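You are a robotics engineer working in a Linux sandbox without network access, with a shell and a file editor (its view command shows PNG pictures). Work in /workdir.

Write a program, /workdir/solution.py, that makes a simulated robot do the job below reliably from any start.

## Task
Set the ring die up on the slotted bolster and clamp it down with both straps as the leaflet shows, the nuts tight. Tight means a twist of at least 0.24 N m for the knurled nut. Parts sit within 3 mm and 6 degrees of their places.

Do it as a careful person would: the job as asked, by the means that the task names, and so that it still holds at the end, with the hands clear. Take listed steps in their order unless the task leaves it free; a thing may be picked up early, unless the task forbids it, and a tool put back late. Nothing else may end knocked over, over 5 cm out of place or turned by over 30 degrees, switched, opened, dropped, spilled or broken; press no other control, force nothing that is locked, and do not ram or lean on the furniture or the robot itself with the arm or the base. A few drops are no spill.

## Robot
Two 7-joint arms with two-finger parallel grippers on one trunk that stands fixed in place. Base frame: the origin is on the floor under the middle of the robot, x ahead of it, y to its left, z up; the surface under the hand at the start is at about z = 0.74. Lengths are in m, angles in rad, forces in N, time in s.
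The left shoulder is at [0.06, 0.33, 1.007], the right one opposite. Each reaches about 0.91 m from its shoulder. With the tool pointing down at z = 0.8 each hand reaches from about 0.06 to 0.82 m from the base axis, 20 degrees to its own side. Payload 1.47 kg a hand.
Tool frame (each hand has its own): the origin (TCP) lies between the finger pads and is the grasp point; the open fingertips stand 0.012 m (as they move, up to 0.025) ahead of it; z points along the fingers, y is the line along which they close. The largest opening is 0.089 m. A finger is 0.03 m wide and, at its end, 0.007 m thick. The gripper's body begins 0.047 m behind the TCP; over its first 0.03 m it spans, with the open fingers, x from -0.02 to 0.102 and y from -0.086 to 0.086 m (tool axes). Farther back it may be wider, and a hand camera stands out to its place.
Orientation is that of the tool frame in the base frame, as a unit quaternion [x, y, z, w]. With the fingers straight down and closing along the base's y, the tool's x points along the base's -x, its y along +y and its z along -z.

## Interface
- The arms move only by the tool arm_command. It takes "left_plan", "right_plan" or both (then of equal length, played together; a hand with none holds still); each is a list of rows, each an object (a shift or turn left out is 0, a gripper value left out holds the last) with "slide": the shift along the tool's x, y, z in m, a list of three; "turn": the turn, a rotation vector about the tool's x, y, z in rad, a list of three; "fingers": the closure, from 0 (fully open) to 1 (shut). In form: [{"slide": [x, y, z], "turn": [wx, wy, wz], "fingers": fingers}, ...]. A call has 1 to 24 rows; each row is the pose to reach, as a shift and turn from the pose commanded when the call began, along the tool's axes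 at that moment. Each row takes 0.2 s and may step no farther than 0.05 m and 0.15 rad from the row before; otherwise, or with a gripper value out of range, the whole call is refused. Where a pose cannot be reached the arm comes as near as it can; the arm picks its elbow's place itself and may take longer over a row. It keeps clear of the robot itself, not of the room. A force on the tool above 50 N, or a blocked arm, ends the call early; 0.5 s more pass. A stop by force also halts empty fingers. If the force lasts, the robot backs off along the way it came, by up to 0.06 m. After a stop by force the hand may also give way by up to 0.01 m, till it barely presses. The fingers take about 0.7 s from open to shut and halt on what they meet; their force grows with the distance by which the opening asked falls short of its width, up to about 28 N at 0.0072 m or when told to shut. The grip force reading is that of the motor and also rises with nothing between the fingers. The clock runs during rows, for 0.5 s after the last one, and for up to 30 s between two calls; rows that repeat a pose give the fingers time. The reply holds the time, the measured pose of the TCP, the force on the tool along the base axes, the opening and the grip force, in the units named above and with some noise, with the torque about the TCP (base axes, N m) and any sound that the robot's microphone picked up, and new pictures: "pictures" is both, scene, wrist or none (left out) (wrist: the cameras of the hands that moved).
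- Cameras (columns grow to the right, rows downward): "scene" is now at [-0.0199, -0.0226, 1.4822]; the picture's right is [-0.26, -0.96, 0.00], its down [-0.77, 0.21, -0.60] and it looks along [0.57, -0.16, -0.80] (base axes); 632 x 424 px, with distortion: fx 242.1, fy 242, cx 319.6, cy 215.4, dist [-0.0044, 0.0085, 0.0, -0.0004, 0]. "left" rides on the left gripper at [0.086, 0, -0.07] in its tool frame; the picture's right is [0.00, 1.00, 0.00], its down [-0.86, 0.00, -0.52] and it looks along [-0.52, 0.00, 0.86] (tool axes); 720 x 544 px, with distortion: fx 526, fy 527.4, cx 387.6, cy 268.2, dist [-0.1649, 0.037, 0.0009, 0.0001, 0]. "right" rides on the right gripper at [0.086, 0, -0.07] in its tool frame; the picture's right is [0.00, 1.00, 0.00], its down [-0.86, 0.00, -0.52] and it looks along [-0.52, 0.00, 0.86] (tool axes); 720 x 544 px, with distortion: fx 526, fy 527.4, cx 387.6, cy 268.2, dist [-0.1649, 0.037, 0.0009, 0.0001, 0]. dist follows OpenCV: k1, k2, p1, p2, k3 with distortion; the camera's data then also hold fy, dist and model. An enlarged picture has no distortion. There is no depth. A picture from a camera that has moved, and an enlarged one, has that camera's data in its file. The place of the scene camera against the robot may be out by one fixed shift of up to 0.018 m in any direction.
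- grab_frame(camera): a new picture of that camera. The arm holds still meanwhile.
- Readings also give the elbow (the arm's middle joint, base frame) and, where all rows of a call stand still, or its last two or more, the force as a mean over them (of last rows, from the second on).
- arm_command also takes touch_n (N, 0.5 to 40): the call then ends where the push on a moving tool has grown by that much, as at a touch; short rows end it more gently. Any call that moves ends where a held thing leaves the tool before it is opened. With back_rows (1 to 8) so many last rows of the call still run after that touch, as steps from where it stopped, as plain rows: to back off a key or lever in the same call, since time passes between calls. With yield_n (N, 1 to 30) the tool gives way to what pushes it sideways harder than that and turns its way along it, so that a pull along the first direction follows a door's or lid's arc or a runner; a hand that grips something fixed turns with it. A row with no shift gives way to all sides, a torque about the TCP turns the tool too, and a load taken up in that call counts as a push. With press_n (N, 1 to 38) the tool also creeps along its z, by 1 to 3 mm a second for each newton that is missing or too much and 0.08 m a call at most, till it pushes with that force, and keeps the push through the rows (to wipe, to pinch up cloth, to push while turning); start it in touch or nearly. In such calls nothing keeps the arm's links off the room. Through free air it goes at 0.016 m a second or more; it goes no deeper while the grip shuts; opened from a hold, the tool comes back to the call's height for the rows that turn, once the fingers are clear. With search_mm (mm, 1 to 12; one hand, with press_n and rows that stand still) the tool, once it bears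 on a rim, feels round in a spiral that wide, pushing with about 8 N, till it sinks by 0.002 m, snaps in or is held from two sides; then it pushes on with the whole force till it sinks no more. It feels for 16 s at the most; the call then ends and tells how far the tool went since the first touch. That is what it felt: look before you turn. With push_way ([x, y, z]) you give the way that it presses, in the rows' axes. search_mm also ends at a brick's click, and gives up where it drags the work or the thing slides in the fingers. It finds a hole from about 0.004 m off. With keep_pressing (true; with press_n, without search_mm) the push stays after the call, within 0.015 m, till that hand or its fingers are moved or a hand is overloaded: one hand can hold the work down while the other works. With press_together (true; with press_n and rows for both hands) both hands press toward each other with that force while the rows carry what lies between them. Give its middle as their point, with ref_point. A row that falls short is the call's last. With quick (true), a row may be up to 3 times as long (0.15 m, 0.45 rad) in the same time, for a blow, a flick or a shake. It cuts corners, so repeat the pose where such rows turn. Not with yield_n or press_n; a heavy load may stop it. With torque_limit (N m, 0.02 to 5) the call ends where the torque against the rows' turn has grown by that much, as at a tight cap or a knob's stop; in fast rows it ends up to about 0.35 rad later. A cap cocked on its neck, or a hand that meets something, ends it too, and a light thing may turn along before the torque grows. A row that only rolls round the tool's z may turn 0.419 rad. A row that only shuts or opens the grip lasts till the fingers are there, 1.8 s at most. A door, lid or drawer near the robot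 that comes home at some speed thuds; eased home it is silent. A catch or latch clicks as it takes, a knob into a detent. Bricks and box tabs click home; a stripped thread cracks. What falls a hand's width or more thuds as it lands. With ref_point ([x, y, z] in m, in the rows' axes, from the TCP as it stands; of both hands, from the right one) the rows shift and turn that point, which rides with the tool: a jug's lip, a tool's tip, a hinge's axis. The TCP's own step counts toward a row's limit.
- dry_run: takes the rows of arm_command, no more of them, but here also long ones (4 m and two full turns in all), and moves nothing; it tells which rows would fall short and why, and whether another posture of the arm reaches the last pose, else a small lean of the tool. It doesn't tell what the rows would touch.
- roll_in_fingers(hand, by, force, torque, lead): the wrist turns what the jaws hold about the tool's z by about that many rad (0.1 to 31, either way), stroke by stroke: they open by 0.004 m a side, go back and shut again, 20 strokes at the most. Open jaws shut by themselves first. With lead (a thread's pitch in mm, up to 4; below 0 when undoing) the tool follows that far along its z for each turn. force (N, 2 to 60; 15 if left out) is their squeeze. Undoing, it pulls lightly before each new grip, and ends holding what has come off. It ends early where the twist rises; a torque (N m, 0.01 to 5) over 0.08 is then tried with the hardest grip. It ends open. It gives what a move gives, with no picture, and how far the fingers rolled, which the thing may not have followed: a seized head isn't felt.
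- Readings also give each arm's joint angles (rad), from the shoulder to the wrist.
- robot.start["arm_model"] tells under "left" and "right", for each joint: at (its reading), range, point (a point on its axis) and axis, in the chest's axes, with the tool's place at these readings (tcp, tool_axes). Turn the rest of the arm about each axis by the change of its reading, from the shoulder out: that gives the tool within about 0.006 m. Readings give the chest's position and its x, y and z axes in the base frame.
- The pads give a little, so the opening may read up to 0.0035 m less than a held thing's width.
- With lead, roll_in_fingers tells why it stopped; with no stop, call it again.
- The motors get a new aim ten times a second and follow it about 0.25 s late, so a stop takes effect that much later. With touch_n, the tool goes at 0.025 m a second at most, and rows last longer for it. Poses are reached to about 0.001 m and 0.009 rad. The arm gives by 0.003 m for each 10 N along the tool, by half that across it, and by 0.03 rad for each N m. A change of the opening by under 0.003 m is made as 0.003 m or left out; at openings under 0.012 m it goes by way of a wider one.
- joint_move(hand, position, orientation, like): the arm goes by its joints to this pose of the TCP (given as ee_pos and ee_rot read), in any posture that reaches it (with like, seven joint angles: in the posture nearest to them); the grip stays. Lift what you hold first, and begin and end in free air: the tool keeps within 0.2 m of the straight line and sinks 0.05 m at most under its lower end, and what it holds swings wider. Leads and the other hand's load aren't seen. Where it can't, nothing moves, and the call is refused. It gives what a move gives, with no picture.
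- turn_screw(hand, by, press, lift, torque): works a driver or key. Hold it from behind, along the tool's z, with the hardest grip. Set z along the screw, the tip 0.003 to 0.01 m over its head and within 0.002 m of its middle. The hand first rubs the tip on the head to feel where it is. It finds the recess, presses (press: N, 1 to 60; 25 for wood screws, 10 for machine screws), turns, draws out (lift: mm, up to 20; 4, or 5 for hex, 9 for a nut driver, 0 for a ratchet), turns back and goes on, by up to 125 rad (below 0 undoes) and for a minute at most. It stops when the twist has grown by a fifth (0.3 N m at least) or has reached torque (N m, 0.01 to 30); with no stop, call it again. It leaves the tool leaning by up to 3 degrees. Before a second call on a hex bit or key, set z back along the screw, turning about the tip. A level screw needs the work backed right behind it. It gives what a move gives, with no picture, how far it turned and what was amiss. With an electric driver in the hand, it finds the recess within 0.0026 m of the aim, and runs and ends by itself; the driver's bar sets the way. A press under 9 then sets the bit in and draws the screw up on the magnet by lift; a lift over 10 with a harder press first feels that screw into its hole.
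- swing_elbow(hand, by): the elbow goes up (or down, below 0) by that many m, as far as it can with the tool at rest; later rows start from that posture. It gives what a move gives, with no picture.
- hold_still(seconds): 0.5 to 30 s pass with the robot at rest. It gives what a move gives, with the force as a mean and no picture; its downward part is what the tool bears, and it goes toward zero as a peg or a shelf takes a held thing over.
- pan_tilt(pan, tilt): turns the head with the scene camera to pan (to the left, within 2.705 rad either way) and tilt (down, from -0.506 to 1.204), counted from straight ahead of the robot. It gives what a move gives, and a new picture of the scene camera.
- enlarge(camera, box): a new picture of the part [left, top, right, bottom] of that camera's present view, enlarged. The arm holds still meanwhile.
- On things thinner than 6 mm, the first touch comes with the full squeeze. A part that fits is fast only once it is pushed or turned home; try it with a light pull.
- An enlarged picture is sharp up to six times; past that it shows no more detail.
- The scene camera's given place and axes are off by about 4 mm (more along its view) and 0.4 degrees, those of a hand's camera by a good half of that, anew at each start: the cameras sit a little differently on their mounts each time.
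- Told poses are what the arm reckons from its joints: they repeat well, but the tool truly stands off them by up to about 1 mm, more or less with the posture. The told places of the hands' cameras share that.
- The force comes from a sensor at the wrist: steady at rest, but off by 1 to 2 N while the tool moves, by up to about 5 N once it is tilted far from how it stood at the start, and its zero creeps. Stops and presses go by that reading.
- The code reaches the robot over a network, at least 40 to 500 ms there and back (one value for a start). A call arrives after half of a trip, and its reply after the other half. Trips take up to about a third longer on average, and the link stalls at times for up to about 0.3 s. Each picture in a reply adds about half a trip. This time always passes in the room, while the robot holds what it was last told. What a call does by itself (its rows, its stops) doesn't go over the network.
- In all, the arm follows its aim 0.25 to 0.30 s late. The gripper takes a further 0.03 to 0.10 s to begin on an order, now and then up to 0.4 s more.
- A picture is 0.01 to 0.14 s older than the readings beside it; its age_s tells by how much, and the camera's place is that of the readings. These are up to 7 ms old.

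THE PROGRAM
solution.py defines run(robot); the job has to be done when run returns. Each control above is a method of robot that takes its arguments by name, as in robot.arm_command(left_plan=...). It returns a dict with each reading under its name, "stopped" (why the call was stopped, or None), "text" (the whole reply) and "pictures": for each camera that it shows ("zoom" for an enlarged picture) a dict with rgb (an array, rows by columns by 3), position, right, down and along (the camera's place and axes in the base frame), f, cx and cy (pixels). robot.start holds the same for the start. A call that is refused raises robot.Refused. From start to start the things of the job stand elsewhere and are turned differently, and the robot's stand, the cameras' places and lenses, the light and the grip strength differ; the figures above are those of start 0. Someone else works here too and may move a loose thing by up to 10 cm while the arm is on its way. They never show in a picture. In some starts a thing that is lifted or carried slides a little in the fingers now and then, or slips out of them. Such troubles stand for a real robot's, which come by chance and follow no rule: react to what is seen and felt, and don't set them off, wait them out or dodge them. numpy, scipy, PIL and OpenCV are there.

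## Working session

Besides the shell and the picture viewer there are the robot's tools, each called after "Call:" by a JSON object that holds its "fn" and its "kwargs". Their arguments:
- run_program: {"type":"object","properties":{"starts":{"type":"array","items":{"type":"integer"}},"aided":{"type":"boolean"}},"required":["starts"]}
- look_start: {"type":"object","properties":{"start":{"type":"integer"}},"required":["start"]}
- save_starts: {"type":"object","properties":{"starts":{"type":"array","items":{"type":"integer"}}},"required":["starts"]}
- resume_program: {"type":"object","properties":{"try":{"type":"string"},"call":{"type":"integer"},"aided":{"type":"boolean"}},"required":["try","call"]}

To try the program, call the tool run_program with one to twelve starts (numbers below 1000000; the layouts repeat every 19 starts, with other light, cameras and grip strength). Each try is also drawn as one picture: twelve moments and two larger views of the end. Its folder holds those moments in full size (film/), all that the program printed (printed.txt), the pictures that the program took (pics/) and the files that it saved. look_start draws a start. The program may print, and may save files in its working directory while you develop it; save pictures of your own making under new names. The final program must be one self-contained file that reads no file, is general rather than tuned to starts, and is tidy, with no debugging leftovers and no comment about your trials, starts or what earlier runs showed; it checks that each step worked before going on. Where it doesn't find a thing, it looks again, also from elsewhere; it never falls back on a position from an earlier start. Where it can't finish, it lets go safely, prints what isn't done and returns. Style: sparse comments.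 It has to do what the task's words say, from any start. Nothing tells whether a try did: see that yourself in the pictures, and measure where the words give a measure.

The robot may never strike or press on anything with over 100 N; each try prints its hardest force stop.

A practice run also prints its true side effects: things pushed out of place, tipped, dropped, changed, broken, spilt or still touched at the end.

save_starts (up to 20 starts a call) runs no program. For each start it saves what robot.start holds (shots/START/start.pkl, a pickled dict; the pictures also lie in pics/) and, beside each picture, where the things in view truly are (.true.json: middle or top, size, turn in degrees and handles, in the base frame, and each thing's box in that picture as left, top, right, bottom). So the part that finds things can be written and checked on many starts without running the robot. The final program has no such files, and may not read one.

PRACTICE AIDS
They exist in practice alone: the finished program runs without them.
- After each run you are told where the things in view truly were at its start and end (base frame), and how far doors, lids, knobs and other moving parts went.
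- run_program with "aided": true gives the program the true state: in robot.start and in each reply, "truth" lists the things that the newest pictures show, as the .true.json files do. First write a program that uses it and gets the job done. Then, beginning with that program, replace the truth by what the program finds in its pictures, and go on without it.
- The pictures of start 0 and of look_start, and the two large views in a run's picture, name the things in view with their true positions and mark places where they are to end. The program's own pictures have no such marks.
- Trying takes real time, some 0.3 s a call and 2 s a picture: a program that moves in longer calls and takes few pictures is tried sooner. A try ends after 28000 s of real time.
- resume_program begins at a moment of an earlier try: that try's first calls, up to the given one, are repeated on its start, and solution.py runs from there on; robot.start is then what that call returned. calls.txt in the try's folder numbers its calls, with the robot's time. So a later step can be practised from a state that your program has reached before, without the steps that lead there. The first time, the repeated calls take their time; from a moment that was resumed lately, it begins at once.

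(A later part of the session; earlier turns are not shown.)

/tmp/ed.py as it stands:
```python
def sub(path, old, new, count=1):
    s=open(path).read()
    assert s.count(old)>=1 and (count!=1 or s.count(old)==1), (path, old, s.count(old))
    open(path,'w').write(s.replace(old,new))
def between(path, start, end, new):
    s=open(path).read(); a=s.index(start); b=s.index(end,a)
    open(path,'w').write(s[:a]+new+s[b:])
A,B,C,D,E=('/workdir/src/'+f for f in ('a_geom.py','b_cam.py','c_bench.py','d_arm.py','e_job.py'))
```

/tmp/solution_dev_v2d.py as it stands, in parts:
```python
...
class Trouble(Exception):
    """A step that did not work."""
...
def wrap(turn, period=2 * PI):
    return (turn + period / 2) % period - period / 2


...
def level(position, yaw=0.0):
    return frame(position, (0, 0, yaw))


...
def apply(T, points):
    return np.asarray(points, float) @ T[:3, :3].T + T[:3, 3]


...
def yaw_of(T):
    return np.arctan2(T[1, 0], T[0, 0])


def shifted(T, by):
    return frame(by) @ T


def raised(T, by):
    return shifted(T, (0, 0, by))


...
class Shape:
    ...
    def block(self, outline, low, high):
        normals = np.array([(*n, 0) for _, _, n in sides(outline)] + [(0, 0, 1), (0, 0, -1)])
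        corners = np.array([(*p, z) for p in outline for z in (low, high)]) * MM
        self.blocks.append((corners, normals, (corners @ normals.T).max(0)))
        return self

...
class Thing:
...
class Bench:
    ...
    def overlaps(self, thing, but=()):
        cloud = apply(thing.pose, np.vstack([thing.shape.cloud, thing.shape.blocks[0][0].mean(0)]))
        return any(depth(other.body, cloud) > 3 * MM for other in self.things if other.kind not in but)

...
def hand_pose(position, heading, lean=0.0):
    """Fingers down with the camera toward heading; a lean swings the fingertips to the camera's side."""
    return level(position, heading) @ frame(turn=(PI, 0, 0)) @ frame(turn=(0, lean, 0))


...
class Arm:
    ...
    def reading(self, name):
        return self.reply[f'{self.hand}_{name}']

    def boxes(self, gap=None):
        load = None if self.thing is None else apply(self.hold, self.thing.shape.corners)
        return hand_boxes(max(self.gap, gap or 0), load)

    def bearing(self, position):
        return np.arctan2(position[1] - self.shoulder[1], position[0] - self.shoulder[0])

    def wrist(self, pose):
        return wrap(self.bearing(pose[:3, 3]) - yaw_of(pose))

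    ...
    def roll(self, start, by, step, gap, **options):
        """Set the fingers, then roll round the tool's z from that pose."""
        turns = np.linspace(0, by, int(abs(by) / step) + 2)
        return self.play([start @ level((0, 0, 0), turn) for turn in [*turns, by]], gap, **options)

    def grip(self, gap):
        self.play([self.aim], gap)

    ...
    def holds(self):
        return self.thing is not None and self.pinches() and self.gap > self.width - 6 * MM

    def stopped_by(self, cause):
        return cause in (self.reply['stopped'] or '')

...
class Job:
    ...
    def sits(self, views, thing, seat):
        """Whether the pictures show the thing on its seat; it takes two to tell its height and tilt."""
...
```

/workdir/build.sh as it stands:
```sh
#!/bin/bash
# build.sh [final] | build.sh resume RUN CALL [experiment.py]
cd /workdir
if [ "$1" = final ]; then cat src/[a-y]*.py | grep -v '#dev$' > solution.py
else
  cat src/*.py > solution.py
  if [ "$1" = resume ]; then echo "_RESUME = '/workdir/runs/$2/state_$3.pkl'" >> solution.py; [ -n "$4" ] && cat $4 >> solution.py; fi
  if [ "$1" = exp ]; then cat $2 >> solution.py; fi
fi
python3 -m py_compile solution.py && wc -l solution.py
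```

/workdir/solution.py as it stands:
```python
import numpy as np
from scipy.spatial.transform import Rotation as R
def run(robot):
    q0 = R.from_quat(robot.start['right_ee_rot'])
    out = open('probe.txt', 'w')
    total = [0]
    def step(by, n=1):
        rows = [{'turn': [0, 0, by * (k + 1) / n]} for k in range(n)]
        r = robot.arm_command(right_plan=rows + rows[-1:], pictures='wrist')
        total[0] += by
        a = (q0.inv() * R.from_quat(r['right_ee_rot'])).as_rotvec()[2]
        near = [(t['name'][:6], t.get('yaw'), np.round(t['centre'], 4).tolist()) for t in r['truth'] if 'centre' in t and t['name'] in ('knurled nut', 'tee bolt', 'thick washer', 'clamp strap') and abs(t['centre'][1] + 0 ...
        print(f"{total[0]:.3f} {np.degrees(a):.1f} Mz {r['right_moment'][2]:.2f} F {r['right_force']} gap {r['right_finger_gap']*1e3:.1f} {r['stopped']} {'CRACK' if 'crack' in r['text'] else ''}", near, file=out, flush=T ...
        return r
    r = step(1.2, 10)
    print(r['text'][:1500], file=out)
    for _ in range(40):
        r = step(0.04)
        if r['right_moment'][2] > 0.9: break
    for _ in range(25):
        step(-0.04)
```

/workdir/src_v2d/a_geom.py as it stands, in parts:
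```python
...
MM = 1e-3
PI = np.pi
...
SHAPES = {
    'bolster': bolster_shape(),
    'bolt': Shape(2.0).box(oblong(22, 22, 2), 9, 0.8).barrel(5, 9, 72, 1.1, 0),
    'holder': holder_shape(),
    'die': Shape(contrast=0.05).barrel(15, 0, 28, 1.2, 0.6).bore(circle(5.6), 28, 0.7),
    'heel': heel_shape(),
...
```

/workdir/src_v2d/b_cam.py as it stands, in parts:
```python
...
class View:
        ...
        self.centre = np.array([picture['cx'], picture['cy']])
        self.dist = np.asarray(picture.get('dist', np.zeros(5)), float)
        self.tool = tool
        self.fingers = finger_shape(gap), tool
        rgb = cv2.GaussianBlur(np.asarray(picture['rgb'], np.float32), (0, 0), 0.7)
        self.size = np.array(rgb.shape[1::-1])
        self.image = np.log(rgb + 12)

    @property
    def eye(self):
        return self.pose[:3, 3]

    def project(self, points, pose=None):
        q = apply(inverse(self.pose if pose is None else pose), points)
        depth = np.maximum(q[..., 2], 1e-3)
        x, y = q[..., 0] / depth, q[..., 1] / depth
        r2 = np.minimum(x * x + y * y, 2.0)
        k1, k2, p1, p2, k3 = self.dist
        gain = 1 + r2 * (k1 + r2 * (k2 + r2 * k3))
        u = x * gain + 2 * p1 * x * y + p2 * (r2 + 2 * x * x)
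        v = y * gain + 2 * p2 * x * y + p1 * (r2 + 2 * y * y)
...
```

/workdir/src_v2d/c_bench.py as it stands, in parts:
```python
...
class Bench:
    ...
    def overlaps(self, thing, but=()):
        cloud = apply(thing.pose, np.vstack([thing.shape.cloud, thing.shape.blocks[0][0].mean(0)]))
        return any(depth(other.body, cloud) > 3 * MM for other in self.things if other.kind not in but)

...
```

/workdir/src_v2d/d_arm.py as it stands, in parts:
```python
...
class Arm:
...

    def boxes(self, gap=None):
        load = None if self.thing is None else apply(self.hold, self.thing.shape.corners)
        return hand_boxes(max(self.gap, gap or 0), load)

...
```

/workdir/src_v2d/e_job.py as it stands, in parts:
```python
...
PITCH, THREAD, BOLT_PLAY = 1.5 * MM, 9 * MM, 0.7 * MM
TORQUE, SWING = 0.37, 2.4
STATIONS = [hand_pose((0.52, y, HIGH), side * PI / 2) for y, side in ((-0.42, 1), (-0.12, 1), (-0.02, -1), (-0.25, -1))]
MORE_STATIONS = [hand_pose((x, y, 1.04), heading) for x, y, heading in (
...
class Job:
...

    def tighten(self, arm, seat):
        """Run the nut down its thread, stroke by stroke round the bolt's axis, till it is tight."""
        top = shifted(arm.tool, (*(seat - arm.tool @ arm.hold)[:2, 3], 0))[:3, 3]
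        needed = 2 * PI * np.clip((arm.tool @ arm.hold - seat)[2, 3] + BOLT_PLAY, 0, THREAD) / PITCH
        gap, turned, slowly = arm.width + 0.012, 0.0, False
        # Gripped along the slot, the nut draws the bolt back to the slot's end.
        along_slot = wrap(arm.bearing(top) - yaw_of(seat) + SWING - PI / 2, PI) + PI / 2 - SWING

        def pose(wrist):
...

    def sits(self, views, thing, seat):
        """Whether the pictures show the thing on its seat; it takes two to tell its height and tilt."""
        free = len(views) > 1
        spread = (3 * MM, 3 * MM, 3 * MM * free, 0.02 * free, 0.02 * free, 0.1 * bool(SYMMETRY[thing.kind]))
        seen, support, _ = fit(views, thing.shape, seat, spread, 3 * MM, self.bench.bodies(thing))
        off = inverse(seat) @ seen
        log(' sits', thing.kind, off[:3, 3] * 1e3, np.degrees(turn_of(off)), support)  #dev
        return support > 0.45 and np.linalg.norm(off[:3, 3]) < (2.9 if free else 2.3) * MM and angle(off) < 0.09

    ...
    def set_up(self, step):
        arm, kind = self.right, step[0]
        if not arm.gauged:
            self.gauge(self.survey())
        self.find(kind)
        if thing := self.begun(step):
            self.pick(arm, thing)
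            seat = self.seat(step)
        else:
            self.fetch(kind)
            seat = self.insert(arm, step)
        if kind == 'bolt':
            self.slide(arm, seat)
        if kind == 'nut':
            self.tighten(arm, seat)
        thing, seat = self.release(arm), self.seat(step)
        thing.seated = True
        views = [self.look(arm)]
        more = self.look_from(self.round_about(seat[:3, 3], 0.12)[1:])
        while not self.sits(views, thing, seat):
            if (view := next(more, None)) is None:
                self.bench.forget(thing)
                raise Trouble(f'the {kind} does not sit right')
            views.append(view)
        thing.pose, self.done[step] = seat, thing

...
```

```bash
cd /workdir; python3 - <<'E'
exec(open('/tmp/ed.py').read())
sub(C,"cloud = apply(thing.pose, np.vstack([thing.shape.cloud, thing.shape.blocks[0][0].mean(0)]))",
      "cloud = np.vstack([apply(thing.pose, thing.shape.cloud), thing.middle])")
between(E,"    def tighten(self, arm, seat):","    def sits(self", '''    def regrip(self, arm, centre, wrist):
        """Let go of the nut, turn the hand round its centre to that wrist angle and grip again; gives the idle twist."""
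        start, gap = arm.wrist(arm.tool), arm.width + 0.012
        arm.grip(gap)
        arm.roll(hand_pose(centre, arm.bearing(centre) - start), wrist - start, 0.4, gap)
        idle = arm.twist
        arm.grip(0)
        if not arm.holds():
            raise Trouble('the nut is not between the fingers')
        return idle

    def run_down(self, arm, seat):
        """Spin the nut down its thread, stroke by stroke round the bolt's axis, till it bears on the washer."""
        top = shifted(arm.tool, (*(seat - arm.tool @ arm.hold)[:2, 3], 0))[:3, 3]
        needed = 2 * PI * np.clip((arm.tool @ arm.hold - seat)[2, 3] + BOLT_PLAY, 0, THREAD) / PITCH
        turned, slowly, start = 0.0, False, arm.wrist(arm.tool)
        for stroke in range(18):
            centre = top - (0, 0, PITCH * min(turned, needed) / (2 * PI))
            slowly |= turned > needed - 3.2
            if stroke:
                self.regrip(arm, centre, start := -SWING)
            pose = hand_pose(centre, arm.bearing(centre) - start)
            if slowly:
                arm.roll(pose, SWING - start, 0.12, 0, torque_limit=SNUG)
            else:
                arm.roll(raised(pose, -BOLT_PLAY), min(SWING - start, needed - 3 - turned), 0.4, 0, torque_limit=SNUG)
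            turned += arm.wrist(arm.tool) - start
            log(' stroke', turned, needed, slowly, arm.stopped_by('torque'), arm.reading('force'), arm.gap * 1e3)  #dev
            if slowly and arm.stopped_by('torque'):
                return
            slowly |= arm.stopped_by('torque') and stroke > 0
        raise Trouble('the nut did not reach the washer')

    def tighten(self, arm, seat):
        """Turn the nut on in short steps and read the twist at rest; a stop by torque would turn it back a little."""
        centre = np.append(apply(seat, (0, 0.5 * MM, 0))[:2], arm.tool[2, 3])
        along_slot = wrap(arm.bearing(centre) - yaw_of(seat) + SWING - PI / 2, PI) + PI / 2 - SWING
        # Gripped along the slot and eased, the nut draws the bolt back to the slot's end.
        idle, twist = self.regrip(arm, centre, along_slot + 0.5), 0.0
        arm.roll(arm.aim, -0.5, 0.12, 0)
        seen = []  #dev
        while twist < FIRM and arm.wrist(arm.aim) < SWING and arm.roll(arm.aim, 0.1, 0.12, 0):
            twist = max(twist, arm.twist - idle)
            seen.append('%.2f' % (arm.twist - idle))  #dev
        log(' twist', twist, 'grip', arm.reading('finger_force'), ' '.join(seen))  #dev
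        if twist < TIGHT:
            raise Trouble('the nut did not come tight')

''')
sub(E,"TORQUE, SWING = 0.37, 2.4\n","SNUG, TIGHT, FIRM = 0.18, 0.28, 0.4  # twists on a nut: as it bears, the least that will do, and the aim\nSWING = 2.4  # how far the wrist turns to either side\n")
sub(E,"            self.tighten(arm, seat)\n","            self.run_down(arm, seat)\n            self.tighten(arm, seat)\n")
sub(D,"    def boxes(self, gap=None):","    @property\n    def twist(self):\n        return self.reading('moment')[2]\n\n    def boxes(self, gap=None):")
E
cat > chk.sh <<'E'
#!/bin/bash
# chk.sh NNN : troubles and twists of a batch
for r in runs/$1_*; do echo "${r#runs/}: felt $(grep ' felt' $r/log.txt | cut -d' ' -f4 | tr '\n' ' ')twist $(grep '  twist' $r/log.txt | cut -d' ' -f5 | tr '\n' ' ') $(grep -E 'TROUBLE|CRASH' $r/log.txt | cut -d' ' -f1,4- | sed 's/the right arm //; s/stopped in row [0-9]* (right hand): //' | cut -c1-48 | tr '\n' ';')"; done
E
export OMP_NUM_THREADS=1 OPENBLAS_NUM_THREADS=1; python3 - <<'E'
from devlib import *
b=Bench()
for k in SHAPES:
    if k=='bolster': continue
    b.things=[Thing(k,level((0.5,0,0.74)))]
    print(k,[b.overlaps(Thing(k,level((0.5+d,0,0.74)))) for d in (0,0.001,0.003,0.008,0.015)])
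E
grep -h " stroke" runs/032_*/log.txt | awk '{print $6,$7}' | sort | uniq -c; ls runs/032_start204/ | grep state | tr '\n' ' '
```

```text
bolt [True, True, False, True, True]
holder [True, True, True, True, True]
die [True, True, True, True, True]
heel [True, True, True, True, True]
strap [True, True, True, True, True]
washer [True, True, True, True, False]
nut [True, True, True, True, True]
    158 False False
      3 False True
     19 True False
     20 True True
state_118.pkl state_132.pkl state_160.pkl state_173.pkl state_186.pkl state_2.pkl state_238.pkl state_37.pkl state_52.pkl state_65.pkl state_80.pkl state_93.pkl 
```

```bash
cd /workdir; python3 - <<'E'
exec(open('/tmp/ed.py').read())
sub(C,"cloud = np.vstack([apply(thing.pose, thing.shape.cloud), thing.middle])",
      "cloud = apply(thing.pose, np.vstack([thing.shape.cloud] + [block[0].mean(0) for block in thing.shape.blocks]))")
E
grep -A2 -B1 "stroke.* False True" runs/032_*/log.txt runs/020_*/log.txt runs/031_*/log.txt | sed 's/runs.//; s/log.txt//' | cut -c1-120 | head -60
```

```text
032_start205/-204 p59  down [0.4 0.5 8.5] [0. 0.] [-0.2  0.3  0.1] 32.90
032_start205/:205 p59  stroke 0.20 37.70 False True [-0.6  1.1  0.3] 32.90
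032_start205/-209 p59  stroke 5.00 37.70 False False [-0.6  2.5 -0.2] 34.00
032_start205/-213 p59  stroke 9.80 37.70 False False [-1.3  1.8  0.2] 33.60
--
032_start208/-251 p61  down [0.7 0.3 8.5] [0. 0.] [ 0.3 -0.3  0.2] 34.00
032_start208/:252 p61  stroke 0.89 37.70 False True [0.  0.  0.5] 34.00
032_start208/-256 p61  stroke 5.69 37.70 False False [-2.   0.3 -0.1] 33.60
032_start208/-260 p61  stroke 10.48 37.70 False False [-1.  -0.8  0.3] 33.30
--
032_start211/-311 p76  down [ 0.3 -0.   8. ] [0. 0.] [-0.6 -0.4 -0.3] 33.10
032_start211/:312 p76  stroke 4.00 36.44 False True [-1.3  0.1 -0.4] 32.80
032_start211/-316 p76  stroke 8.80 36.44 False False [-2.2  0.4 -0.3] 33.50
032_start211/-320 p76  stroke 13.60 36.44 False False [-2.3  0.5 -0.4] 33.80
--
020_start10/-443 p94  down [0.  0.1 8.2] [-0.1 -0. ] [0. 0.] [0.  0.3 0.8] 33.60
020_start10/:444 p94  stroke 0.26 37.28 False True -0.02 [-0.1  0.6  0.5] 33.60
020_start10/:448 p94  stroke 5.06 37.28 False True -0.04 [-1.4 -1.5  1. ] 32.90
020_start10/:452 p94  stroke 9.86 37.28 False True -0.03 [-0.3  0.1  0.2] 33.10
020_start10/:456 p94  stroke 14.66 37.28 False True -0.01 [-0.3 -0.5  0.5] 33.60
020_start10/:460 p94  stroke 19.47 37.28 False True -0.03 [-0.8 -0.5  0.1] 33.60
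020_start10/:464 p94  stroke 24.27 37.28 False True -0.02 [-1.3 -1.1  1. ] 34.00
020_start10/:468 p94  stroke 29.07 37.28 False True -0.03 [-1.2 -0.6  0.4] 34.00
020_start10/:472 p94  stroke 33.87 37.28 False True -0.01 [0.3 0.4 0.3] 33.60
020_start10/:476 p94  stroke 34.29 37.28 False True -0.04 [ 0.3 -1.   2.7] 33.10
020_start10/-481 p94  stroke 37.67 37.28 True True -0.07 [-3.1 -4.   2.7] 32.90
020_start10/-485 p94  stroke 38.37 37.28 True False 0.32 [-2.5  2.5  0. ] 32.90
--
020_start12/-185 p54  down [0.  0.2 8.3] [ 0.1 -0.1] [0. 0.] [0.3 0.1 0.4] 33.60
020_start12/:186 p54  stroke 3.14 37.70 False True -0.03 [-0.5  0.4  0.1] 33.60
020_start12/:190 p54  stroke 7.94 37.70 False True -0.01 [0. 0. 0.] 32.90
020_start12/:194 p54  stroke 12.74 37.70 False True 0.00 [ 0.2  0.2 -0.1] 32.90
020_start12/:198 p54  stroke 17.54 37.70 False True 0.01 [-0.1  0.3  0.1] 32.90
020_start12/:202 p54  stroke 22.34 37.70 False True -0.02 [-0.2  0.1  0. ] 32.90
020_start12/:206 p54  stroke 27.15 37.70 False True 0.00 [0.2 1.3 0.2] 32.90
020_start12/:210 p54  stroke 31.95 37.70 False True -0.02 [-0.2  0.4  0.1] 33.60
020_start12/:214 p54  stroke 34.70 37.70 False True 0.00 [-0.1  0.3  0.5] 33.60
020_start12/-219 p54  stroke 38.35 37.70 True True -0.11 [-0.2  0.   0.2] 33.60
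020_start12/-223 p54  stroke 38.89 37.70 True False 0.33 [0.9 0.8 0.2] 32.90
--
020_start12/-237 p58  down [-0.1 -0.3  8.1] [-0.3  0.1] [0. 0.] [-0.2  0.1  0.1] 32.90
020_start12/:238 p58  stroke 2.89 36.86 False True 0.01 [-0.1  0.3 -0.1] 32.90
020_start12/:242 p58  stroke 7.69 36.86 False True -0.01 [0.3 0.4 0.1] 32.90
020_start12/:246 p58  stroke 12.48 36.86 False True 0.00 [-0.1  0.2  0.1] 33.60
020_start12/:250 p58  stroke 17.29 36.86 False True -0.01 [0.1 0.2 0. ] 33.60
020_start12/:254 p58  stroke 22.09 36.86 False True -0.01 [0.2 0.2 0. ] 34.00
020_start12/:258 p58  stroke 26.88 36.86 False True 0.00 [ 0.   0.  -0.1] 34.00
020_start12/:262 p58  stroke 31.69 36.86 False True 0.00 [ 0.  -0.2 -0.2] 33.30
020_start12/:266 p58  stroke 33.87 36.86 False True -0.01 [-0.2 -0.2  3.1] 32.90
020_start12/-271 p58  stroke 37.26 36.86 True True 0.02 [ 0.2  0.2 -0.1] 34.00
020_start12/-275 p58  stroke 38.25 36.86 True False 0.24 [-0.3  0.4 -0.2] 32.90
--
020_start13/-234 p61  down [-0.2 -0.1  8.3] [ 0.  -0.2] [0. 0.] [-0.3  0.2  0.4] 33.80
020_start13/:235 p61  stroke 4.39 37.70 False True -0.02 [-1.8  1.   1. ] 33.80
020_start13/:239 p61  stroke 9.18 37.70 False True 0.00 [-1.3  0.8  0.2] 33.80
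020_start13/:243 p61  stroke 13.98 37.70 False True 0.00 [-0.3  0.   0.3] 33.50
020_start13/:247 p61  stroke 18.78 37.70 False True -0.01 [0.2 0.2 0. ] 33.10
020_start13/:251 p61  stroke 23.58 37.70 False True 0.00 [-2.   0.6  0.1] 32.80
020_start13/:255 p61  stroke 28.38 37.70 False True 0.02 [-2.4  0.2  1.1] 33.50
020_start13/:259 p61  stroke 33.18 37.70 False True 0.02 [-1.2  0.4  0.5] 33.80
```

```bash
cd /workdir; ./build.sh
```

```text
1811 solution.py
```

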